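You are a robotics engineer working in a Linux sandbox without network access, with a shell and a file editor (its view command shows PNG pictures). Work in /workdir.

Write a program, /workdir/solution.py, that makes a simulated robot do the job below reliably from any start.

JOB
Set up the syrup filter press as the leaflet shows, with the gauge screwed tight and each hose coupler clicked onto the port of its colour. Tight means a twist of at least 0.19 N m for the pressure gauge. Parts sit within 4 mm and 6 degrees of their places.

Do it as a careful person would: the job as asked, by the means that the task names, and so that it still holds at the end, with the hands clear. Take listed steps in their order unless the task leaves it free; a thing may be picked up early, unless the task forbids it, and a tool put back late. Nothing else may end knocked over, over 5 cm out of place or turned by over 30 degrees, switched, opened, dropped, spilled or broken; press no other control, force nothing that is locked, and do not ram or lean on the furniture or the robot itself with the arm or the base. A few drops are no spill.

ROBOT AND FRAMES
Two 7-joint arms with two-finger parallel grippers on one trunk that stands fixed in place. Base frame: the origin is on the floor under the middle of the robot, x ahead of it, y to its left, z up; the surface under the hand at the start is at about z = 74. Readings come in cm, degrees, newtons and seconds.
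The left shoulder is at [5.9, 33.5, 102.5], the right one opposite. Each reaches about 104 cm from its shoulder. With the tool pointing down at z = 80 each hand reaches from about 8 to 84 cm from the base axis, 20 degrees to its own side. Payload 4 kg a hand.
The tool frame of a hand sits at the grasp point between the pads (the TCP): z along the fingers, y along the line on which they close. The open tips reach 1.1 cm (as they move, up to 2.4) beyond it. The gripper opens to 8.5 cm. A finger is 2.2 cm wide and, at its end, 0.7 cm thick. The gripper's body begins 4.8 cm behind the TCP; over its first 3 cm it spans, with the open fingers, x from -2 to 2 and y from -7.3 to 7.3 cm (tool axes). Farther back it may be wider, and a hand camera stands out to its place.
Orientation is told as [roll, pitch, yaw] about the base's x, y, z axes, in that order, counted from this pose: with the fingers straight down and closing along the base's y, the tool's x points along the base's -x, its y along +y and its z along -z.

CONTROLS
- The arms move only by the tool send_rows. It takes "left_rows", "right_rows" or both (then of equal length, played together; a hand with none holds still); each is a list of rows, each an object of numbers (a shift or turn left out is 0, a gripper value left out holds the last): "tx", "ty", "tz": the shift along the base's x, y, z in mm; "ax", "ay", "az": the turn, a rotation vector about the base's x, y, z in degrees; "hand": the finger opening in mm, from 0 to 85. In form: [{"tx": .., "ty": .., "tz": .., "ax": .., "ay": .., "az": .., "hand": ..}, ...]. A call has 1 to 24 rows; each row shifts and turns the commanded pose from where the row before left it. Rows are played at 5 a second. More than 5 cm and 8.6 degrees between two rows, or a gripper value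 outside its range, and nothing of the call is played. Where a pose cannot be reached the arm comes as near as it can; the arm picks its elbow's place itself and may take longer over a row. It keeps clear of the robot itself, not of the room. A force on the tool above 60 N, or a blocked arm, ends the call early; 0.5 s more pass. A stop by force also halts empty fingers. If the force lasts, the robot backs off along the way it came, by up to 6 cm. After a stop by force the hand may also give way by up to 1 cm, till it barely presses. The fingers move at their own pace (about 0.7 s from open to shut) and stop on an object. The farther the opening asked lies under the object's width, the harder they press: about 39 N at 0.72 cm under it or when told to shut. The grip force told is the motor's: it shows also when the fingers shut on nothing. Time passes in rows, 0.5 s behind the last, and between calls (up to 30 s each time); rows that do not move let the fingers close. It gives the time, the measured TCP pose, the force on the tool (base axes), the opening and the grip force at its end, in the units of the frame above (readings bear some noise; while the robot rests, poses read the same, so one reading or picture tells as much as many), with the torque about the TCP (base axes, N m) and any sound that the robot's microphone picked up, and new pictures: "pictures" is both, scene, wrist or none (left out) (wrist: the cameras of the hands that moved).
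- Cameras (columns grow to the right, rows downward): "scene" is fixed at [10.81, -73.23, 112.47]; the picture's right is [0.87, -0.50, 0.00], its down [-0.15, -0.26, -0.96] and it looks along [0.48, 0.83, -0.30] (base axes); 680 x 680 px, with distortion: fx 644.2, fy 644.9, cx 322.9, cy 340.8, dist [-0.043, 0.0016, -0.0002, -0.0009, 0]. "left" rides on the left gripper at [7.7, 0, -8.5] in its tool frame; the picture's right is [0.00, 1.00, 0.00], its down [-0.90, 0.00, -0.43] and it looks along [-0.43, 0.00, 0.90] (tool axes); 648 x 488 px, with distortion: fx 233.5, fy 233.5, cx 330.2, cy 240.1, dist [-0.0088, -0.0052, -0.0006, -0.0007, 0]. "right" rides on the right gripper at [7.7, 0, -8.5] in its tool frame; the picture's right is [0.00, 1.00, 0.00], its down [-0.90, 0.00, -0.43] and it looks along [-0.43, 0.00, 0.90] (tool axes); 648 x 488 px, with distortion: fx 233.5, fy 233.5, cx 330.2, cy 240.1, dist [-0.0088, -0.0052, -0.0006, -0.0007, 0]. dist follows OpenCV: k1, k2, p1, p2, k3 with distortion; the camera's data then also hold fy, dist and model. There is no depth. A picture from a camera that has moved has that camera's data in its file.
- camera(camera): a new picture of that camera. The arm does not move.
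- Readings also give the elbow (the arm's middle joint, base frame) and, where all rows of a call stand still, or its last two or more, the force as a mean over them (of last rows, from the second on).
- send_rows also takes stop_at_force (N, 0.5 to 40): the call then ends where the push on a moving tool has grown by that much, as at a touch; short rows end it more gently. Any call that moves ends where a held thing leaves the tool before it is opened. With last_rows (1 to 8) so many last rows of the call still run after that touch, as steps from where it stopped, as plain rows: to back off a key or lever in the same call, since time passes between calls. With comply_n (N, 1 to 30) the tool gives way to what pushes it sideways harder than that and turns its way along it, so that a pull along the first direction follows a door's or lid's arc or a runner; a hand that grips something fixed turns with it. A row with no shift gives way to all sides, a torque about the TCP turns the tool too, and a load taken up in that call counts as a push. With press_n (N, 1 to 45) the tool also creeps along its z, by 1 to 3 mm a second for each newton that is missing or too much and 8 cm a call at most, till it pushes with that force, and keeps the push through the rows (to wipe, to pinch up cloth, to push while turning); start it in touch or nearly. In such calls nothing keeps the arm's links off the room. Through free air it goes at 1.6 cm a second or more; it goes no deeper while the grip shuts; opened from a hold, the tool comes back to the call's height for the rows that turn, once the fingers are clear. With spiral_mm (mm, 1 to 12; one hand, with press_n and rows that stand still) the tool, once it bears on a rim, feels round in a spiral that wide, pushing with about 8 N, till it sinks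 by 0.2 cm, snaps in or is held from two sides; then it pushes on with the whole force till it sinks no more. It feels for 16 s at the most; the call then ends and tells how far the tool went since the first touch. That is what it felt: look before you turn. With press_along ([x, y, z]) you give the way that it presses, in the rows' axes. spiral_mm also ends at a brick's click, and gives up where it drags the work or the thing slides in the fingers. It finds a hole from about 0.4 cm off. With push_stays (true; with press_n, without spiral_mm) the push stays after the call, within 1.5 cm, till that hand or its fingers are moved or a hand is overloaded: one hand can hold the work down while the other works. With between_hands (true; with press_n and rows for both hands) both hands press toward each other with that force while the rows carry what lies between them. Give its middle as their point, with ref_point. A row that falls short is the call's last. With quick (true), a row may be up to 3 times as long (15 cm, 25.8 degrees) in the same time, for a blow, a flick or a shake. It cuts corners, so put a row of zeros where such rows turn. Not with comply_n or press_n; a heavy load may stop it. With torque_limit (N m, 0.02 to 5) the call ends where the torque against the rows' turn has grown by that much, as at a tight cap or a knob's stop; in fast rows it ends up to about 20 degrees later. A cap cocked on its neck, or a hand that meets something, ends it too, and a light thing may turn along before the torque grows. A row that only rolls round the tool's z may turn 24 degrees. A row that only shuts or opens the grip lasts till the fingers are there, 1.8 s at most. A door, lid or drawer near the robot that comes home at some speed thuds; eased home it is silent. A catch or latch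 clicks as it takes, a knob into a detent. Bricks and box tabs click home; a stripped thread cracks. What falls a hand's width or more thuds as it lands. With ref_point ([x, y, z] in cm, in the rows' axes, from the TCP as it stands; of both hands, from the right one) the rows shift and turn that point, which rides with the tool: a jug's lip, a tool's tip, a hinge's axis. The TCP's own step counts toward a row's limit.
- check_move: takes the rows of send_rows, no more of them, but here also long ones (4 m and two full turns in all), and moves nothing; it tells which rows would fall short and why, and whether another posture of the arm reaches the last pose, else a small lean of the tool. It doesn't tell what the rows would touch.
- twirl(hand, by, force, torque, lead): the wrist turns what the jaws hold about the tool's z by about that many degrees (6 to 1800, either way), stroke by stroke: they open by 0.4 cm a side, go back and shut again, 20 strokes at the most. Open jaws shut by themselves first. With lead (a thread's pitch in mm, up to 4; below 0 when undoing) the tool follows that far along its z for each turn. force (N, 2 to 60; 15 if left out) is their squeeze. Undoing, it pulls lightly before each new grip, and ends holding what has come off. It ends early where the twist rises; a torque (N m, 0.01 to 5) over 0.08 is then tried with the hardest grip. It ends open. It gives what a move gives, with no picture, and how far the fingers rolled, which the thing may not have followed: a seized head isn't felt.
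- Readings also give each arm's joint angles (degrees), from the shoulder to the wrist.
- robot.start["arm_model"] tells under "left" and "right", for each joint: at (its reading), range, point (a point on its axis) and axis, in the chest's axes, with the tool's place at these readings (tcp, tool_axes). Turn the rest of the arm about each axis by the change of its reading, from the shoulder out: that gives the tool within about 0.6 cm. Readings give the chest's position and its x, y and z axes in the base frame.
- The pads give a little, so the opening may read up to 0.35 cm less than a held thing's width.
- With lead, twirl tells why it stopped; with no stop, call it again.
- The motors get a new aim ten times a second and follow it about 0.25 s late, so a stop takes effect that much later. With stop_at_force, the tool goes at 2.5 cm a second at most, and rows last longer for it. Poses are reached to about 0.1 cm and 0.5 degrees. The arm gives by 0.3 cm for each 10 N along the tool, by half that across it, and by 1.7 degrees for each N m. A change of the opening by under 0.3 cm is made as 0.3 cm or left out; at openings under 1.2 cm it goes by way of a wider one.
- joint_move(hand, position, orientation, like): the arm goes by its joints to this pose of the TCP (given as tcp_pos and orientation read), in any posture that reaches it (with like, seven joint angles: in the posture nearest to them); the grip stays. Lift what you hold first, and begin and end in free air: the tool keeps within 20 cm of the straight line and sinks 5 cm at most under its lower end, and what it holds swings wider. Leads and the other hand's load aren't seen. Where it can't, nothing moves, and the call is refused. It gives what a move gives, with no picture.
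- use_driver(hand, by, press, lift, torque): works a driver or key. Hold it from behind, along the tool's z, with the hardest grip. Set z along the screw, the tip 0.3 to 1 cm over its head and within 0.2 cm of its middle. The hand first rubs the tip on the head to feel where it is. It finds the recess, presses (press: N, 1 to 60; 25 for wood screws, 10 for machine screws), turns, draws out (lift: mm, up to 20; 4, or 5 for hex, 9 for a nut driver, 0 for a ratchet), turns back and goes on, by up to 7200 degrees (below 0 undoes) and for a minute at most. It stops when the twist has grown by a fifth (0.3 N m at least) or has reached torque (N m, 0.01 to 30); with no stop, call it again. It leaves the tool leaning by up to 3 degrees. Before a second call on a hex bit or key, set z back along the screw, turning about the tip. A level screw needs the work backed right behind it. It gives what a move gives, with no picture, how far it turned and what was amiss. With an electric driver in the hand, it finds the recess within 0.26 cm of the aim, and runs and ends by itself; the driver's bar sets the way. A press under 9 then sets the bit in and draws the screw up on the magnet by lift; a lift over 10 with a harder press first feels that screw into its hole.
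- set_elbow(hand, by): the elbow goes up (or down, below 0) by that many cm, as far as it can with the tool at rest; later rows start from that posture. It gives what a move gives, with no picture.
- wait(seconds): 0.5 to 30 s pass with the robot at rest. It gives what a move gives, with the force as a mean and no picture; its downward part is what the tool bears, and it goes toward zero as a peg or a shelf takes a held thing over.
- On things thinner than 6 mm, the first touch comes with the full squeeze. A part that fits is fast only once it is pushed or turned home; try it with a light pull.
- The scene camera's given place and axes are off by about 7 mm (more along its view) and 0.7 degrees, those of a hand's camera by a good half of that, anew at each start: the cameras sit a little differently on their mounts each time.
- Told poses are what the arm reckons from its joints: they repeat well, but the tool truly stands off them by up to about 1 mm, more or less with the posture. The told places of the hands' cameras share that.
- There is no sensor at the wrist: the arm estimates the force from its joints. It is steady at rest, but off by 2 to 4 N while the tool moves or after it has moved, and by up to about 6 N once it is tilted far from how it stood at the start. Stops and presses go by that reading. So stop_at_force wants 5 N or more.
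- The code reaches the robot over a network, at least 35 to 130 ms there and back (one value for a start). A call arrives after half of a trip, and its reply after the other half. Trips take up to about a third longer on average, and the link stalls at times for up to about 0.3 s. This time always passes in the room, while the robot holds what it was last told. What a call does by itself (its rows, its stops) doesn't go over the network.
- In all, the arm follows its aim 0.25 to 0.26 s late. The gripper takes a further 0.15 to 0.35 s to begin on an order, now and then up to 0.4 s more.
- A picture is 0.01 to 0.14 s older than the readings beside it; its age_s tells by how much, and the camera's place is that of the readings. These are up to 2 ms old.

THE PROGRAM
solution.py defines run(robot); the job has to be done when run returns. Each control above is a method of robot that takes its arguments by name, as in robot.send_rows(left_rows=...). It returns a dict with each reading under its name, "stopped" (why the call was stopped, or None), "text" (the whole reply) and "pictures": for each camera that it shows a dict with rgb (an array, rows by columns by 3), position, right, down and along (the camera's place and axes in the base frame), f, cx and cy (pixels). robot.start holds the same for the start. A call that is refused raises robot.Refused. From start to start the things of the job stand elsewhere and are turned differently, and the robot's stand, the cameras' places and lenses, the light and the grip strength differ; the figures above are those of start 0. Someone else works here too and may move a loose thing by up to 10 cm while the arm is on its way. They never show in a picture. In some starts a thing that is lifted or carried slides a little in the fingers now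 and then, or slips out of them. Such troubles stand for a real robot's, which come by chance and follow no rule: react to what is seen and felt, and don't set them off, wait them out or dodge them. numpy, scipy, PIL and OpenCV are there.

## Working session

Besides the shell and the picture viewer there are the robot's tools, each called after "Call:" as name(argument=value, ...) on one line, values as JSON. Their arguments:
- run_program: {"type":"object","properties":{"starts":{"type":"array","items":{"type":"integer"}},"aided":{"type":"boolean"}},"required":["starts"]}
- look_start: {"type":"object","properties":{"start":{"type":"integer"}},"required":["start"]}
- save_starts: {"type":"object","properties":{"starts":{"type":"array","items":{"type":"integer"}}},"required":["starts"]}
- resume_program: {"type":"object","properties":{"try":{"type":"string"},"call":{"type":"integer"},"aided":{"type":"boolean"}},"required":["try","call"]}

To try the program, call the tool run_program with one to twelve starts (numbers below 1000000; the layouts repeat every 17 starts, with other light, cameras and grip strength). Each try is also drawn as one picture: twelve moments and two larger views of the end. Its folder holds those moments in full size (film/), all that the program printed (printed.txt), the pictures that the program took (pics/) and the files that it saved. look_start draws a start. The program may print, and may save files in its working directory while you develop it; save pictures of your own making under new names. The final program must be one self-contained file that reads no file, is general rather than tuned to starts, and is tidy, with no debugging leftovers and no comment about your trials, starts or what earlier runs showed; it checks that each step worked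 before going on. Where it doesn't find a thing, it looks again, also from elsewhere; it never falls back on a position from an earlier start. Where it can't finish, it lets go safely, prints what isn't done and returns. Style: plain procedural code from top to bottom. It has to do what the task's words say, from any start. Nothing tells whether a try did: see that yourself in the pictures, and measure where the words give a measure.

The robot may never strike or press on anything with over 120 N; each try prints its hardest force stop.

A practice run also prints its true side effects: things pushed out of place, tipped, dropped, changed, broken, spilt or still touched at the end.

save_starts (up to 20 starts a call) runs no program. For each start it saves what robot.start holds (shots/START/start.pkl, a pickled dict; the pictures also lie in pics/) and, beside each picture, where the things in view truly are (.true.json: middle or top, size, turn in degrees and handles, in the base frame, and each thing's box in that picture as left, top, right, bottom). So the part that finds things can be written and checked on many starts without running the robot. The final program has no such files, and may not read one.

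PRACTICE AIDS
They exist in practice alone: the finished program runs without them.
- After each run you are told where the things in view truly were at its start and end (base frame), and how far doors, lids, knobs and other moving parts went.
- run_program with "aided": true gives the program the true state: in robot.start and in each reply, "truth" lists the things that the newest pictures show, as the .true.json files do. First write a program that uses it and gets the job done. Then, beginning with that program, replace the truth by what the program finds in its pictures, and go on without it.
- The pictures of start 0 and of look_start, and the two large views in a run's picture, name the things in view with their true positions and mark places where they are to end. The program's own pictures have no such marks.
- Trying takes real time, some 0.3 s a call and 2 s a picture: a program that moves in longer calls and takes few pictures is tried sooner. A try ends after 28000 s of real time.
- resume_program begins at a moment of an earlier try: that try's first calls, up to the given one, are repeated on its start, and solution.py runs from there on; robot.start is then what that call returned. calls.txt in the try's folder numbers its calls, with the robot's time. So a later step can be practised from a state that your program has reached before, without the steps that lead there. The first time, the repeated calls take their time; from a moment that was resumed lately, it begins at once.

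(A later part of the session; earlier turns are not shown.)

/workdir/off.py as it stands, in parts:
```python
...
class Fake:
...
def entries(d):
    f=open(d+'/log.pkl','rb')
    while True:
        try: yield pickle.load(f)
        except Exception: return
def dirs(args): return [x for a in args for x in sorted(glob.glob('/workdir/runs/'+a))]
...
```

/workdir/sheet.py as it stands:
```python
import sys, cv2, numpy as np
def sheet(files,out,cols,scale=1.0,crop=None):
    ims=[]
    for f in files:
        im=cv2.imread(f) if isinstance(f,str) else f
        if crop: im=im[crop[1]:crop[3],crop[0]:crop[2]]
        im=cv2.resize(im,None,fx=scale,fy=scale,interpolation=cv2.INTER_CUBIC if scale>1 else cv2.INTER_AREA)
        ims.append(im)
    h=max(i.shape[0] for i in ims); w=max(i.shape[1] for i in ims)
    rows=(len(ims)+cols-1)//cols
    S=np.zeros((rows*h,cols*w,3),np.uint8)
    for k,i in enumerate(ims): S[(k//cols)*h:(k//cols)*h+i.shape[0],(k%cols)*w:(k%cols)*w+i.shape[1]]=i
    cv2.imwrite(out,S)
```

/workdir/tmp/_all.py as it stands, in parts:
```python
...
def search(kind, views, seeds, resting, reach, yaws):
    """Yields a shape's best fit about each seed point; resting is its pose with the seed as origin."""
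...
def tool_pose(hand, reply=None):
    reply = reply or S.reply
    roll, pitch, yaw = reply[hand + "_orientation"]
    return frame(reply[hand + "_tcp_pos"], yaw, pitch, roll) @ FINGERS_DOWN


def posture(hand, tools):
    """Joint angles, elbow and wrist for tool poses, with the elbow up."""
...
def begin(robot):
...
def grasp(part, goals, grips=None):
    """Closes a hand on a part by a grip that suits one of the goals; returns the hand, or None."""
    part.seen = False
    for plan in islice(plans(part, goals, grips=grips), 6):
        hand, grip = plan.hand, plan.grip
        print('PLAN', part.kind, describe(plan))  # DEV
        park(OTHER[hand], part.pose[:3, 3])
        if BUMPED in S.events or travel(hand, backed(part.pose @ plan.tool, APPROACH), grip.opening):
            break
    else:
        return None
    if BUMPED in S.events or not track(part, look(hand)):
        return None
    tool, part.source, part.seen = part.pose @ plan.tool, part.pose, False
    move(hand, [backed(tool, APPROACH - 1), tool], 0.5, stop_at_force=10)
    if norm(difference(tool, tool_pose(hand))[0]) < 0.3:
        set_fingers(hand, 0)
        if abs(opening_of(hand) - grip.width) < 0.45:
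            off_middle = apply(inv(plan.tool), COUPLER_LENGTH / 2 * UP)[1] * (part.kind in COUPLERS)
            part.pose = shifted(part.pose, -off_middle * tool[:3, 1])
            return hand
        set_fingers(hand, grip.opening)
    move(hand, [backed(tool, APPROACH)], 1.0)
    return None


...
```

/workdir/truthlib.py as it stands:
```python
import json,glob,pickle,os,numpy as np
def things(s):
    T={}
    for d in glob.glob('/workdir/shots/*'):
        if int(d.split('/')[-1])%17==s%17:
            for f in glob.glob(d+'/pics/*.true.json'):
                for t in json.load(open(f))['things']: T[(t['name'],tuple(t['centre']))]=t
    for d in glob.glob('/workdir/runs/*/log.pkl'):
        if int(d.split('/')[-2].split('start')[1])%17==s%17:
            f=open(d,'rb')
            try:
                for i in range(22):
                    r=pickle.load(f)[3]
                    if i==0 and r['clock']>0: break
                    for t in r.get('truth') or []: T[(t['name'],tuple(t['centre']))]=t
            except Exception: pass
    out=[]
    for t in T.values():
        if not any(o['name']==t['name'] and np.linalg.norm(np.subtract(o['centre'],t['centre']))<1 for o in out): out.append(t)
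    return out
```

```bash
cd /workdir && for s in 6 12 14; do echo == $s; n=$(grep -n AGAIN runs/020_start$s/printed.txt | tail -3 | head -1 | cut -d: -f1); sed -n "$n,+34p" runs/020_start$s/printed.txt | sed -E 's/ T \[[^]]*\]//; s/ q \[[^]]*\]//; s/stop_at_force/saf/; s/send_ //' | cut -c1-200 | grep -v '^share'; done
```

```text
== 6
AGAIN green coupler
PLAN green coupler l2.3/-80:1.2
   #885 1561.0 r  [35.69, -45.36, 97.61] [0.0, 0.0, 44.9] F [-1.1, 0.6, 0.9] w 8.53
   #886 1564.5 r  [31.89, -71.24, 110.05] [0.3, -0.2, -0.3] F [-0.2, 1.5, 0.7] w 8.53
   #888 1569.5 l  [26.26, 12.08, 95.29] [3.1, 3.9, 139.5] F [-0.6, -0.4, 0.2] w 3.24
   #889 1574.7 l  [39.4, -20.88, 81.72] [-0.3, 9.8, 102.3] F [-0.6, 0.7, 0.2] w 3.56
   #890 camera left
track green coupler [ 39.52 -21.13  75.15 -88.03 -18.72 102.01] edge 0.58 col 0.96 err [-0.08  0.07  0.05] true yaw -168.0 tilt 90
   #891 1577.6 l {'saf': 10} [39.7, -21.51, 76.84] [0.1, 10.1, 102.4] F [-0.3, 0.5, 1.3] w 3.56
   #892 1579.3 l  [39.64, -21.6, 76.88] [0.2, 10.1, 102.4] F [-0.6, 0.9, 1.0] w 2.23
   #893 1581.3 l  [39.65, -21.58, 82.87] [0.1, 10.1, 102.4] F [-1.0, 0.6, -0.1] w 2.23
   #894 check ['left hand would fall short: row 24 (row 24: joint 1, 6 at its end (1 is at the shoulder); short by 0.8 cm and 6.0 degrees; another posture of the arm reaches the last pose)']
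   #895 check ['left hand would fall short: row 24 (row 24: joint 1, 6 at its end (1 is at the shoulder); short by 0.6 cm and 6.0 degrees; another posture of the arm reaches the last pose)']
   #896 check ['left hand would fall short: row 22, 23, 24 (row 22: joint 1, 6 at its end (1 is at the shoulder); short by 2.0 cm and 9.0 degrees; another posture of the arm reaches the last pose)']
   #897 check ['left hand would fall short: row 24 (row 24: joint 1, 6 at its end (1 is at the shoulder); short by 0.8 cm and 6.0 degrees; another posture of the arm reaches the last pose)']
   #898 check ['left hand would fall short: row 24 (row 24: joint 1, 6 at its end (1 is at the shoulder); short by 0.8 cm and 6.0 degrees; another posture of the arm reaches the last pose)']
   #899 check ['left hand would fall short: row 24 (row 24: joint 1, 6 at its end (1 is at the shoulder); short by 0.6 cm and 6.0 degrees; another posture of the arm reaches the last pose)']
   #900 check ['left hand would fall short: row 22, 23, 24 (row 22: joint 1, 6 at its end (1 is at the shoulder); short by 2.0 cm and 9.0 degrees; another posture of the arm reaches the last pose)']
   #901 check ['left hand would fall short: row 24 (row 24: joint 1, 6 at its end (1 is at the shoulder); short by 0.8 cm and 6.0 degrees; another posture of the arm reaches the last pose)']
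   #902 check ['left hand would fall short: row 24 (row 24: joint 1, 6 at its end (1 is at the shoulder); short by 0.8 cm and 6.0 degrees; another posture of the arm reaches the last pose)']
   #903 check ['left hand would fall short: row 24 (row 24: joint 1, 6 at its end (1 is at the shoulder); short by 0.6 cm and 6.0 degrees; another posture of the arm reaches the last pose)']
   #904 check ['left hand would fall short: row 22, 23, 24 (row 22: joint 1, 6 at its end (1 is at the shoulder); short by 2.0 cm and 9.0 degrees; another posture of the arm reaches the last pose)']
   #905 check ['left hand would fall short: row 24 (row 24: joint 1, 6 at its end (1 is at the shoulder); short by 0.8 cm and 6.0 degrees; another posture of the arm reaches the last pose)']
   #906 check ['left hand would fall short: row 21, 22, 23, 24 (row 21: joint 1, 6 at its end (1 is at the shoulder); short by 2.3 cm and 9.0 degrees; another posture of the arm reaches the last pose)
   #907 check ['left hand would fall short: row 24 (row 24: joint 1, 6 at its end (1 is at the shoulder); short by 1.9 cm and 15.0 degrees; another posture of the arm reaches the last pose)']
   #908 check ['left hand would fall short: row 24 (row 24: joint 1, 6 at its end (1 is at the shoulder); short by 1.3 cm and 14.0 degrees; another posture of the arm reaches the last pose)']
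   #909 check ['left hand would fall short: row 24 (row 24: joint 1, 6 at its end (1 is at the shoulder); short by 1.9 cm and 15.0 degrees; another posture of the arm reaches the last pose)']
   #911 1589.6 l  [39.66, -21.56, 82.94] [0.2, 10.1, 102.4] F [-0.3, 0.3, 0.0] w 2.23
   #912 camera left
held scores 40.5 34.8
held moved [-0.01  0.01 -0.05] [-0.01  0.7   0.02]
held green coupler [ 39.53 -21.07  81.23 -88.73 -18.83 101.99] edge 0.6 col 0.55 err [0.03 0.03 0.03] true yaw -168.0 tilt 90
stand stand [ 46.82   4.7   87.5    0.     0.   -87.96] edge 0.41 col 0.71 err [ 0.02  0.2  -0.  ] true yaw -88.0 tilt 0
   #913 1593.5 l {'saf': 6} [39.7, -21.65, 79.12] [0.1, 9.3, 102.4] F [-0.1, 0.7, 0.9] w 2.23
== 12
AGAIN waffle
PLAN waffle r1.2/20:1.3
   #567 715.2 r  [64.72, -24.2, 93.92] [0.0, 20.1, -156.3] F [1.2, 1.6, -1.3] w 2.36
   #568 camera right
track waffle [ 66.89 -23.27  81.22  -0.01  -0.13 -66.39] edge 0.78 col 1.0 err [-0.01  0.03 -0.08] true yaw -66.0 tilt 0
   #569 718.4 r {'saf': 10} [66.36, -23.51, 89.18] [0.0, 20.1, -156.3] F [1.2, 2.5, -0.6] w 2.36
   #570 720.1 r  [66.36, -23.51, 89.19] [0.0, 20.1, -156.3] F [1.3, 2.4, -0.7] w 1.21
   #571 722.1 r  [66.29, -23.56, 95.21] [0.0, 20.1, -156.3] F [1.4, 1.3, -3.0] w 1.21
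   #572 check ['right hand would fall short: row 18, 19 (row 18: joint 7 at its end (1 is at the shoulder); short by 1.7 cm and 1.0 degrees; another posture of the arm reaches the last pose)']
   #573 check ['right hand would fall short: row 17, 18 (row 17: joint 7 at its end (1 is at the shoulder); short by 0.7 cm and 1.0 degrees; another posture of the arm reaches the last pose)']
   #574 check ['right hand would fall short: row 18, 19 (row 18: joint 7 at its end (1 is at the shoulder); short by 0.8 cm and 1.0 degrees; another posture of the arm reaches the last pose)']
   #575 check ['right hand would fall short: row 19, 20, 21 (row 19: joint 7 at its end (1 is at the shoulder); short by 1.3 cm and 1.0 degrees; another posture of the arm reaches the last pose)']
   #576 check ['right hand would fall short: row 18, 19 (row 18: joint 7 at its end (1 is at the shoulder); short by 0.5 cm and 0.0 degrees; another posture of the arm reaches the last pose)']
   #577 check ['right hand would fall short: row 17 (row 17: joint 7 at its end (1 is at the shoulder); short by 1.8 cm and 2.0 degrees; another posture of the arm reaches the last pose)']
   #578 check ['right hand would fall short: row 17 (row 17: joint 7 at its end (1 is at the shoulder); short by 1.8 cm and 2.0 degrees; another posture of the arm reaches the last pose)']
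   #579 check ['right hand would fall short: row 20, 21 (row 20: joint 7 at its end (1 is at the shoulder); short by 1.4 cm and 1.0 degrees; another posture of the arm reaches the last pose)']
   #580 check ['right hand would fall short: row 18, 19 (row 18: joint 7 at its end (1 is at the shoulder); short by 1.7 cm and 1.0 degrees; another posture of the arm reaches the last pose)']
   #581 check ['right hand would fall short: row 17, 18 (row 17: joint 7 at its end (1 is at the shoulder); short by 0.7 cm and 1.0 degrees; another posture of the arm reaches the last pose)']
   #582 check ['right hand would fall short: row 18, 19 (row 18: joint 7 at its end (1 is at the shoulder); short by 0.8 cm and 1.0 degrees; another posture of the arm reaches the last pose)']
   #583 check ['right hand would fall short: row 19, 20, 21 (row 19: joint 7 at its end (1 is at the shoulder); short by 1.3 cm and 1.0 degrees; another posture of the arm reaches the last pose)']
   #584 check ['right hand would fall short: row 18, 19 (row 18: joint 7 at its end (1 is at the shoulder); short by 0.5 cm and 0.0 degrees; another posture of the arm reaches the last pose)']
   #585 check ['right hand would fall short: row 17 (row 17: joint 7 at its end (1 is at the shoulder); short by 1.8 cm and 2.0 degrees; another posture of the arm reaches the last pose)']
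   #586 check ['right hand would fall short: row 17 (row 17: joint 7 at its end (1 is at the shoulder); short by 1.8 cm and 2.0 degrees; another posture of the arm reaches the last pose)']
   #587 check ['right hand would fall short: row 20, 21 (row 20: joint 7 at its end (1 is at the shoulder); short by 1.4 cm and 1.0 degrees; another posture of the arm reaches the last pose)']
   #588 check ['right hand would fall short: row 18, 19 (row 18: joint 7 at its end (1 is at the shoulder); short by 1.7 cm and 1.0 degrees; another posture of the arm reaches the last pose)']
   #589 check ['right hand would fall short: row 17, 18 (row 17: joint 7 at its end (1 is at the shoulder); short by 0.7 cm and 1.0 degrees; another posture of the arm reaches the last pose)']
   #590 check ['right hand would fall short: row 18, 19 (row 18: joint 7 at its end (1 is at the shoulder); short by 0.8 cm and 1.0 degrees; another posture of the arm reaches the last pose)']
   #591 check ['right hand would fall short: row 19, 20, 21 (row 19: joint 7 at its end (1 is at the shoulder); short by 1.3 cm and 1.0 degrees; another posture of the arm reaches the last pose)']
   #592 check ['right hand would fall short: row 18, 19 (row 18: joint 7 at its end (1 is at the shoulder); short by 0.5 cm and 0.0 degrees; another posture of the arm reaches the last pose)']
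   #593 check ['right hand would fall short: row 17 (row 17: joint 7 at its end (1 is at the shoulder); short by 1.8 cm and 2.0 degrees; another posture of the arm reaches the last pose)']
   #594 check ['right hand would fall short: row 17 (row 17: joint 7 at its end (1 is at the shoulder); short by 1.8 cm and 2.0 degrees; another posture of the arm reaches the last pose)']
   #595 check ['right hand would fall short: row 20, 21 (row 20: joint 7 at its end (1 is at the shoulder); short by 1.4 cm and 1.0 degrees; another posture of the arm reaches the last pose)']
   #597 728.5 r  [66.3, -23.55, 95.21] [0.0, 20.0, -156.3] F [1.3, 1.3, -2.9] w 1.21
   #598 camera right
held scores 71.7 74.2
== 14
AGAIN waffle
PLAN waffle r3.0/0:0.7
   #653 961.5 r  [45.43, -29.51, 91.82] [0.2, 0.3, -92.9] F [-0.5, -0.5, -0.5] w 4.19
   #654 camera right
track waffle [ 45.45 -28.73  81.32   0.25  -0.19 -92.68] edge 0.76 col 0.96 err [ 0.05 -0.03  0.02] true yaw -93.0 tilt 0
   #655 964.5 r {'saf': 10} [45.37, -29.48, 86.86] [0.3, 0.3, -92.9] F [-0.2, 0.3, 0.5] w 4.19
   #656 966.4 r  [45.38, -29.49, 86.88] [0.3, 0.2, -92.5] F [0.7, 0.8, 0.1] w 3.0
   #657 968.4 r  [45.36, -29.49, 92.89] [0.3, 0.2, -92.6] F [0.2, -1.8, -2.4] w 3.0
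   #658 check ['right hand would fall short: row 15, 16, 17, 18, 19 (row 15: joint 1 at its end (1 is at the shoulder); short by 0.3 cm and 0.0 degrees; another posture of the arm reaches the last pos
   #659 check ['right hand would fall short: row 16, 17, 18, 19, 20, 21 (row 16: joint 1 at its end (1 is at the shoulder); short by 0.4 cm and 0.0 degrees; another posture of the arm reaches the last
   #660 check ['right hand would fall short: row 15, 16, 17, 18 (row 15: joint 1 at its end (1 is at the shoulder); short by 1.5 cm and 0.0 degrees; another posture of the arm reaches the last pose)']
   #661 check ['right hand would fall short: row 15, 16, 17, 18 (row 15: joint 1 at its end (1 is at the shoulder); short by 1.5 cm and 0.0 degrees; another posture of the arm reaches the last pose)']
   #662 check ['right hand would fall short: row 16, 17, 18, 19 (row 16: joint 1 at its end (1 is at the shoulder); short by 1.1 cm and 0.0 degrees; another posture of the arm reaches the last pose)']
   #663 check ['right hand would fall short: row 17, 18, 19, 20 (row 17: joint 1 at its end (1 is at the shoulder); short by 2.1 cm and 0.0 degrees; another posture of the arm reaches the last pose)']
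   #664 check ['right hand would fall short: row 15, 16, 17 (row 15: joint 1 at its end (1 is at the shoulder); short by 2.0 cm and 0.0 degrees; another posture of the arm reaches the last pose)']
   #665 check ['right hand would fall short: row 16, 17, 18 (row 16: joint 1 at its end (1 is at the shoulder); short by 1.9 cm and 0.0 degrees; another posture of the arm reaches the last pose)']
   #666 check ['right hand would fall short: row 15, 16, 17, 18, 19 (row 15: joint 1 at its end (1 is at the shoulder); short by 0.3 cm and 0.0 degrees; another posture of the arm reaches the last pos
   #667 check ['right hand would fall short: row 16, 17, 18, 19, 20, 21 (row 16: joint 1 at its end (1 is at the shoulder); short by 0.4 cm and 0.0 degrees; another posture of the arm reaches the last
   #668 check ['right hand would fall short: row 15, 16, 17, 18 (row 15: joint 1 at its end (1 is at the shoulder); short by 1.5 cm and 0.0 degrees; another posture of the arm reaches the last pose)']
   #669 check ['right hand would fall short: row 15, 16, 17, 18 (row 15: joint 1 at its end (1 is at the shoulder); short by 1.5 cm and 0.0 degrees; another posture of the arm reaches the last pose)']
   #670 check ['right hand would fall short: row 16, 17, 18, 19, 20, 21, 22, 23, 24 (row 16: joint 1 at its end (1 is at the shoulder); short by 0.9 cm and 3.0 degrees; another posture of the arm reac
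   #671 check ['right hand would fall short: row 14, 15, 16, 17, 18, 19, 20, 21, 22, 23, 24 (row 14: joint 1 at its end (1 is at the shoulder); short by 0.5 cm and 3.0 degrees; another posture of the 
   #672 check ['right hand would fall short: row 15, 16, 17, 18, 19, 20, 21, 22, 23, 24 (row 15: joint 1 at its end (1 is at the shoulder); short by 0.4 cm and 1.0 degrees; another posture of the arm 
   #673 check ['right hand would fall short: row 16, 17, 18, 19, 20, 21, 22, 23, 24 (row 16: joint 1 at its end (1 is at the shoulder); short by 2.5 cm and 9.0 degrees; another posture of the arm reac
   #674 check ['right hand would fall short: row 15, 16, 17, 18, 19 (row 15: joint 1 at its end (1 is at the shoulder); short by 0.3 cm and 0.0 degrees; another posture of the arm reaches the last pos
   #675 check ['right hand would fall short: row 16, 17, 18, 19, 20, 21 (row 16: joint 1 at its end (1 is at the shoulder); short by 0.4 cm and 0.0 degrees; another posture of the arm reaches the last
   #676 check ['right hand would fall short: row 15, 16, 17, 18 (row 15: joint 1 at its end (1 is at the shoulder); short by 1.5 cm and 0.0 degrees; another posture of the arm reaches the last pose)']
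   #677 check ['right hand would fall short: row 15, 16, 17, 18 (row 15: joint 1 at its end (1 is at the shoulder); short by 1.5 cm and 0.0 degrees; another posture of the arm reaches the last pose)']
   #678 check ['right hand would fall short: row 16, 17, 18, 19, 20, 21, 22, 23, 24 (row 16: joint 1 at its end (1 is at the shoulder); short by 0.9 cm and 3.0 degrees; another posture of the arm reac
   #679 check ['right hand would fall short: row 14, 15, 16, 17, 18, 19, 20, 21, 22, 23, 24 (row 14: joint 1 at its end (1 is at the shoulder); short by 0.5 cm and 3.0 degrees; another posture of the 
   #680 check ['right hand would fall short: row 15, 16, 17, 18, 19, 20, 21, 22, 23, 24 (row 15: joint 1 at its end (1 is at the shoulder); short by 0.4 cm and 1.0 degrees; another posture of the arm 
   #681 check ['right hand would fall short: row 16, 17, 18, 19, 20, 21, 22, 23, 24 (row 16: joint 1 at its end (1 is at the shoulder); short by 2.5 cm and 9.0 degrees; another posture of the arm reac
   #683 974.4 r  [45.36, -29.48, 92.9] [0.3, 0.2, -92.5] F [0.0, -1.9, -1.6] w 3.0
   #684 camera right
held scores 127.5 127.5
```

```bash
cd /workdir && ./py - <<'E'
from off import *
import re
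for d in dirs(['020_start6','020_start12','020_start14','020_start0','020_start4','019_start43','019_start44']):
    out=[]
    for l in open(d+'/printed.txt'):
        m=re.search(r'#(\d+) [\d.]+ (\w+) (\w) .* q \[(.*?)\]',l)
        if m: q=eval(m[4]); out.append((int(m[1]),m[3],q))
    print(d[-11:], 'short:',open(d+'/printed.txt').read().count('would fall short'))
    for h in 'lr':
        o=[x for x in out if x[1]==h]; print('  ',h,' '.join(f'{q[2]}' for n,_,q in o[::max(1,len(o)//40)]))
    print('  last',out[-8:-5])
e=next(entries(d)); print([ (j['range']) for j in e[3]['arm_model']['left']['joints']] if 'joints' in e[3]['arm_model']['left'] else e[3]['arm_model']['left'])
E
```

```text
/020_start6 short: 285
   l -35 -14 -5 -21 -22 -26 -16 -22 14 -24 -35 -24 -26 11 -24 -33 -56 -148 -150 -148 -146 -138 -140 -139 -140 -138 -139 -88 -138 -139 -138 -138 -121 -127 -138 -138 -28 -139 -138 -28 -142 -27
   r -94 19 6 8 2 -24 12 9 9 3 -30 2 -12 -13 -13 -1 0 0 -1 40 11 31 49 11 36 32 13 51 14 37 34 12 47 6 30 26 5 42 2 26 23 2 40
  last [(1018, 'l', (-124, -53, -117, 59, -45, 90, -24)), (1019, 'l', (-105, -56, -137, 69, -45, 62, 50)), (1021, 'l', (-106, -59, -138, 70, -47, 58, 51))]
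020_start12 short: 328
   l -37 0 18 19 16 15 15 14 12 12 7 -7 0 -3 -21 -17 -4 -19 -33 -31 -32 -10
   r -58 0 4 27 50 52 50 42 88 96 92 93 89 88 92 94 104 96 84 86 92 99 95 92 91 90 91 96 93 94 90 88 87 88 95 92 93 89 88 90 92 98 91 91 87
  last [(682, 'r', (46, 65, 88, 90, 96, -80, -111)), (683, 'r', (46, 60, 91, 85, 101, -85, -115)), (709, 'r', (46, 60, 91, 85, 101, -85, -115))]
020_start14 short: 288
   l -29 -1 24 16 17 16 16 19 2 2 4 8 -3 -22 -6 9 -1 -1 -1 -1 -4 -19 -18 -17 -17 -18 -18 -12 12 -4 -4 -4 -5 -8 -9 -6 4 -9 -8 8 22 33 35 31 28 28 31 31 31 32 18 8 11 13 26 39 36 36 39 34 30 27 27 27 27 28 42 65
   r -48 9 10 29 -14 46 49 47 56 76 112 88 88 106 83 84 91 85 77 87 89 91 92 92 117 92 93 110 87 88 93 88 79 88 91 93 94 88 92 92 92 92
  last [(770, 'r', (135, -59, 92, 113, 62, 76, 23)), (771, 'r', (133, -54, 86, 108, 55, 82, 27)), (797, 'r', (133, -54, 86, 108, 55, 82, 27))]
/020_start0 short: 0
   l -45 18 -15 -17 -8 0 -15 -21 -21 5 -37 -22 -22 -17 -19 -23 -21 -21 -25 -24 2 -10 -24 -38 -21 -20 -17 13 14 0 -2 -53 -54 -43 -43 0 31 31 43 9 40 8 7 40 39 8 7 40 40 21 38 36
   r -42 13 9 9 10 6 -28 2 4 5 4 4 5 25 -4 -62 -64 -54 -52 -52 -38 -36 -38 -35 -34 -35 -18 -44 -42 -42 -40 -40 -54 -32 -19 -19 26 26 26 26 25 26 0 2 -39 -41 -41 -41 -40 -42 -41 -40 -37
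  last [(396, 'l', (39, 26, 21, 76, -1, 74, -60)), (397, 'l', (39, 26, 20, 76, -1, 74, -59)), (398, 'l', (42, 38, 38, 60, -16, 95, -135))]
/020_start4 short: 0
   l -33 0 24 24 42 23 38 -1 1 6 5 5 42 27 16 30 -1 6 36 16 8 11 -24 14 -3 -43 -24 -23 -18 42 0 -46 19 -48 19 21 22 24 25 24 24 25 24 -43 24
   r -86 22 4 4 -1 -19 6 -3 -3 -6 18 -6 6 6 2 20 -14 40 40 40 37 5 21 21 21 15 15 1 -5 20 20 15 14 14 24 27 25 25 38 38 15 -15 -15 -15 13 23 -20 -21 -21 -4
  last [(521, 'l', (14, 70, -43, 1, 4, 98, 70)), (522, 'l', (52, 54, 26, 39, 14, 71, -64)), (523, 'l', (52, 54, 26, 39, 14, 71, -64))]
019_start43 short: 0
   l -24 31 21 11 10 45 25 17 16 30 30 -1 -2 37 37 4 3 38 4 6 37 -15 -6 -5 55 35 37 19 -13 -13 14 12 -17 -16 12 12 -17 -18 10 -16 8 17
   r -75 4 -1 -1 -15 -32 -31 -33 -9 -22 -24 -33 -31 -31 -31 -20 -18 -31 -28 -28 -29 -2 4 4 -13 -12 -12 -5 -30 -46 -17 -71 -58 -52 -80 -96 -95 -94 -94 -94 -121 -47 -45 -22 -22 -21 -22 -22 -21 -21 -21 14
  last [(322, 'l', (38, 17, -16, 93, 22, 58, 126)), (323, 'l', (49, 44, 9, 47, 0, 108, 19)), (324, 'l', (49, 44, 9, 47, 0, 108, 19))]
019_start44 short: 0
   l 2 28 7 6 1 0 0 15 16 15 9 8 8 21 39 11 14 6 5 5 34 21 22 17 17 17 60 56 74 65 65 117 56 8 8 -5 3 3 -33 -33 -1 -34 -2 -35 -1 -34 -2 -35 -1 -34 -2 -34 -2 -9 -11 -2 -5 8
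   r -83 5 8 -11 -12 -24 -22 -22 -20 -11 -10 -26 -24 -24 -25 6 -9 -10 -28 -28 -27 -24 -10 -9 -14 -20 -20 -20 11 32 46 53 28 26 29 22 19 0 -28 -28 -28 -29 -29 -29 -30 -29 -34 20 17 29 12 12 12 12 12 12 12 15
  last [(318, 'l', (44, 30, -11, 68, 5, 81, 37)), (319, 'l', (48, 30, -2, 70, 1, 80, -2)), (320, 'l', (48, 30, -2, 69, 1, 80, -2))]
{'at': [41.97, 12.31, 2.81, 77.11, -0.6, 90.65, 140.76], 'range': [[-175.0, 175.0], [-126.0, 126.0], [-175.0, 175.0], [2.0, 145.0], [-175.0, 175.0], [-117.0, 117.0], [-175.0, 175.0]], 'point': [[6.0, 33.0, -12.84], [6.36, 33.4, 0.0], [10.12, 30.87, 20.55], [13.05, 27.38, 41.1], [28.8, 13.71, 41.31], [36.99, 7.0, 41.42], [36.97, 6.99, 24.68]], 'axis': [[0.0, 0.0, -1.0], [0.6687, 0.7435, 0.0], [0.1585, -0.1426, 0.977], [0.6322, 0.7747, 0.0105], [0.7747, -0.6323, 0.0104], [0.6323, 0.7747, 0.0001], [-0.0007, 0.0006, -1.0]], 'slides': [False, False, False, False, False, False, False], 'tcp': [36.96, 7.0, 10.47], 'tool_axes': [[-1.0, -0.0003, 0.0007], [-0.0003, 1.0, 0.0006], [-0.0007, 0.0006, -1.0]]}
```

```bash
cd /workdir && ./py - <<'E'
from off import *
for d,h in (('020_start6','left'),('020_start12','right'),('020_start14','right'),('019_start43','right'),('019_start44','left')):
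    rows=[]
    for n,name,k,r,st in entries(dirs([d])[0]):
        if n==0: begin(Fake(r))
        if name=='send_rows' and h+'_rows' in k and n>6:
            T=tool_pose(h,r); P=posture(h,T); q=np.array(r[h+'_joint angles'])
            rows.append((n,np.round(r[h+'_tcp_pos']).astype(int),np.round(r[h+'_orientation']).astype(int),q.round().astype(int),P.joints.round().astype(int),'elbow off',round(norm(P.elbow-r[h+'_elbow'])),'low',round(P.elbow[2]-r[h+'_elbow'][2],1),r[h+'_grip_width']))
    bad=next(i for i,x in enumerate(rows) if abs(x[3][2])>85)
    print(d)
    last=None
    for x in rows[max(0,bad-14):bad+3]:
        if last is None or abs(x[3]-last).max()>14: print('  ',*x); last=x[3]
E
```

```text
020_start6
   308 [ 42  17 107] [  2   8 165] [ -6   8 -33  97   4  69 -13] [24  6  0 97 -1 69 -9] elbow off 3 low 0.2 8.53
   309 [ 32  49 110] [   0    0 -150] [-34  -1  -3  98   0  83   1] [-30  -2   0  98   0  83   0] elbow off 0 low 0.1 8.53
   318 [ 40   3 110] [  0   0 169] [ 16  25 -42  72  16  90 -44] [ 42  20   0  72   0  88 -31] elbow off 8 low 1.2 3.46
   319 [ 49 -14  82] [  0   0 154] [ 34  62 -37  55  34  72 -39] [ 48  58   0  55   0  67 -22] elbow off 10 low 2.7 3.46
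   325 [ 47 -15  83] [ 0  0 30] [ 29  67 -58  57  52  78  75] [ 49  56   0  58   0  67 101] elbow off 16 low 6.8 2.23
   332 [ 43 -14 103] [ -8 -13  31] [ 33  46 -59  61  53  89  68] [58 35  0 61 13 76 89] elbow off 14 low 4.7 8.53
   335 [ 38  17 107] [-7 -2 75] [-38  12 -79 100  18  72  60] [ 30   2   0 101   4  70  74] elbow off 8 low 0.7 8.53
   336 [ 32  49 110] [  0   0 120] [-103   25 -102   96   25   90   59] [-31  -1   0  98   0  83  90] elbow off 18 low 3.9 8.53
   345 [29 14 95] [ -7   8 167] [-105   -6 -147  122    9   50  -35] [ 50   5   0 123  13  51 -45] elbow off 4 low 0.1 3.49
   346 [ 45 -16  82] [   0   20 -151] [-107  -59 -148   64   -9   60  -80] [  61   56    0   64   22   62 -101] elbow off 9 low 2.2 3.49
020_start12
   59 [64  5 90] [   0   60 -177] [  67   48   27  100  107   25 -151] [  50   46    0   99  108   41 -141] elbow off 9 low 1.5 3.04
   62 [ 64 -24  94] [   0   20 -156] [  36   37   50   90  132  -53 -126] [ 6 31  0 89 -9 41 24] elbow off 13 low 3.1 2.36
   99 [ 61 -27 103] [   0   15 -150] [  36   31   55   82  143  -71 -128] [ 3 24  0 80 -7 62 29] elbow off 12 low 2.5 8.51
   102 [ 71 -17 103] [  15    0 -120] [  36   50   52   45  151  -85 -122] [19 45  0 43 11 82 40] elbow off 9 low 2.7 8.51
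   105 [ 56 -20 104] [  0   0 -60] [ 35  32  37  69 161 -84 -60] [ 15  29   0  68   0  82 105] elbow off 8 low 1.2 8.51
   108 [ 66 -25  98] [  0   0 -90] [ 24  48  42  52 150 -89 -82] [ 8 45  0 51  0 85 82] elbow off 8 low 2.1 8.51
   111 [ 65 -28  98] [-13  -7 153] [  26   66   97   59   95 -116 -175] [ -2  42   0  58 -15  81 -23] elbow off 24 low 14.6 8.51
   114 [ 64 -24  94] [   1   20 -155] [  48   60   92   92  101  -83 -110] [ 6 30  0 90 -9 41 25] elbow off 30 low 15.9 2.39
020_start14
   135 [51  6 88] [ 0  0 87] [  62   53   47   67  -36   75 -111] [  42   47    0   65    0   68 -134] elbow off 12 low 3.4 3.0
   140 [ 42 -14 101] [ 0  0 74] [  71   22   61   97  -20   72 -112] [  28   15    0   96    0   69 -134] elbow off 11 low 1.7 3.99
   141 [ 32 -37 110] [ 0  0 60] [  72  -21   56  104   18   88 -138] [  -8   -7    0  103    0   84 -112] elbow off 15 low 2.4 3.99
   188 [ 41 -33 100] [  0   0 170] [121 -47  76 108  45  88 -63] [  1   8   0 106   0  66 -10] elbow off 30 low 12.4 3.99
   189 [ 48 -30  92] [  0   0 -93] [139 -70  76 103  66  98  21] [  5  24   0 101   0  55  82] elbow off 37 low 23.3 4.32
   222 [ 49 -30 104] [  0   0 -90] [137 -54  75  89  53 102  35] [ 4 17  0 88  0 75 86] elbow off 30 low 15.0 8.51
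   225 [ 38 -34 104] [  0   0 150] [104 -23  84 106  24  77 -56] [ -2   3   0 104   0  72 -29] elbow off 15 low 3.1 8.51
   228 [ 58 -34 104] [  0   0 150] [145 -43 112  68  40  92 -55] [ -1  30   0  67   0  83 -29] elbow off 16 low 5.4 8.51
   231 [ 44 -28  99] [  0   0 150] [133 -31 102 103  32  73 -69] [  7  14   0 101   0  65 -37] elbow off 17 low 4.5 8.51
   234 [ 43 -26  98] [  13   -7 -121] [144 -40  87 110  53  86 -11] [ 24  11   0 109  17  60  28] elbow off 25 low 8.6 8.51
019_start43
   180 [ 31 -16  85] [13  8 91] [  30   28   -4  116    1   51 -124] [  33   28    0  116   -1   52 -122] elbow off 1 low -0.0 8.48
   183 [ 31 -23  81] [  0 -40 134] [-27  47 -30 116  -8  50 -40] [ -5  42   0 117 -30  57 -16] elbow off 12 low 2.4 3.48
   186 [ 26 -19 104] [   0    0 -150] [-33 -14 -52 114 -11  75  15] [ 35  -8   0 115   0  73  -5] elbow off 10 low 1.0 8.52
   189 [ 27 -25  85] [  8 -13 179] [-13  28 -46 128  24  51 -51] [ 23  20   0 128   2  46 -25] elbow off 12 low 2.1 8.52
   192 [ 30 -47  98] [  7  -2 133] [-52   5 -29 115   8  65 -28] [-24   3   0 116   6  65 -26] elbow off 2 low 0.1 8.52
   193 [ 32 -67 110] [ 0  0 90] [-65  17 -17  77   5  87 -42] [-52  15   0  78   0  86 -38] elbow off 3 low 0.3 8.52
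   212 [ 31 -41 107] [  0   0 133] [-52  -7 -28 107  -3  79 -23] [-18  -7   0 108   0  79 -29] elbow off 3 low 0.1 8.52
   213 [ 29 -14 104] [  0   0 180] [-28   5 -71 106   5  72 -45] [ 40   1   0 107   0  72 -40] elbow off 3 low 0.2 8.52
   216 [ 30 -14  85] [  0   0 120] [   8   24  -39  127   26   37 -125] [ 39  19   0 128   0  34 -99] elbow off 9 low 1.3 8.52
   219 [ 33 -19  81] [  0 -40 120] [-43  60 -58 120  16  40 -80] [ -5  41   0 121 -42  52 -18] elbow off 24 low 10.0 3.48
   225 [ 34 -14 108] [  0   0 146] [-28  18 -80  94  18  83 -88] [ 34   4   0  96   0  80 -69] elbow off 11 low 1.8 2.28
   226 [ 44  -5 108] [   0    0 -106] [  0  48 -90  70  50 103   0] [37 23  0 71  0 86 38] elbow off 23 low 10.1 2.28
   227 [49  0 91] [  1  50 -58] [-18  85 -96  77  42  74  67] [ 13  49   0  78 -48  79 131] elbow off 33 low 23.7 2.28
019_start44
   141 [43  8 88] [ 0  0 77] [ 46  30  17 101 -10  51  79] [ 35  30   0 100   0  51  69] elbow off 4 low 0.2 3.0
   146 [47 26 92] [  0   0 166] [ 40  25  42 105 -20  58  24] [ 10  22   0 104   0  55   4] elbow off 9 low 1.2 4.0
   147 [50 42 92] [   0    0 -118] [ 27  36  60  99 -34  66 -18] [-11  26   0  98   0  57 -51] elbow off 16 low 4.2 4.33
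   153 [ 44  10 102] [   0    0 -104] [ 76  32  74  90 -31  82 -76] [  31   20    0   88    0   73 -108] elbow off 17 low 4.6 3.0
   155 [44 10 90] [   0    0 -103] [ 72  40  67 102 -41  65 -68] [  31   27    0  101    0   52 -108] elbow off 19 low 5.9 3.0
   162 [ 32  47 110] [  0   0 -30] [ 65  17 117 101 -15  87 -97] [ -27   -3    0  100    0   83 -123] elbow off 14 low 1.9 4.05
   266 [ 57  51 104] [  0   0 -60] [  8  41  60  63 -35  92 -77] [ -19   33    0   62    0   85 -101] elbow off 13 low 3.9 8.48
   269 [58 49 86] [  0   0 -60] [ 11  51  56  82 -44  69 -70] [ -17   42    0   81    0   57 -103] elbow off 16 low 5.6 8.48
```

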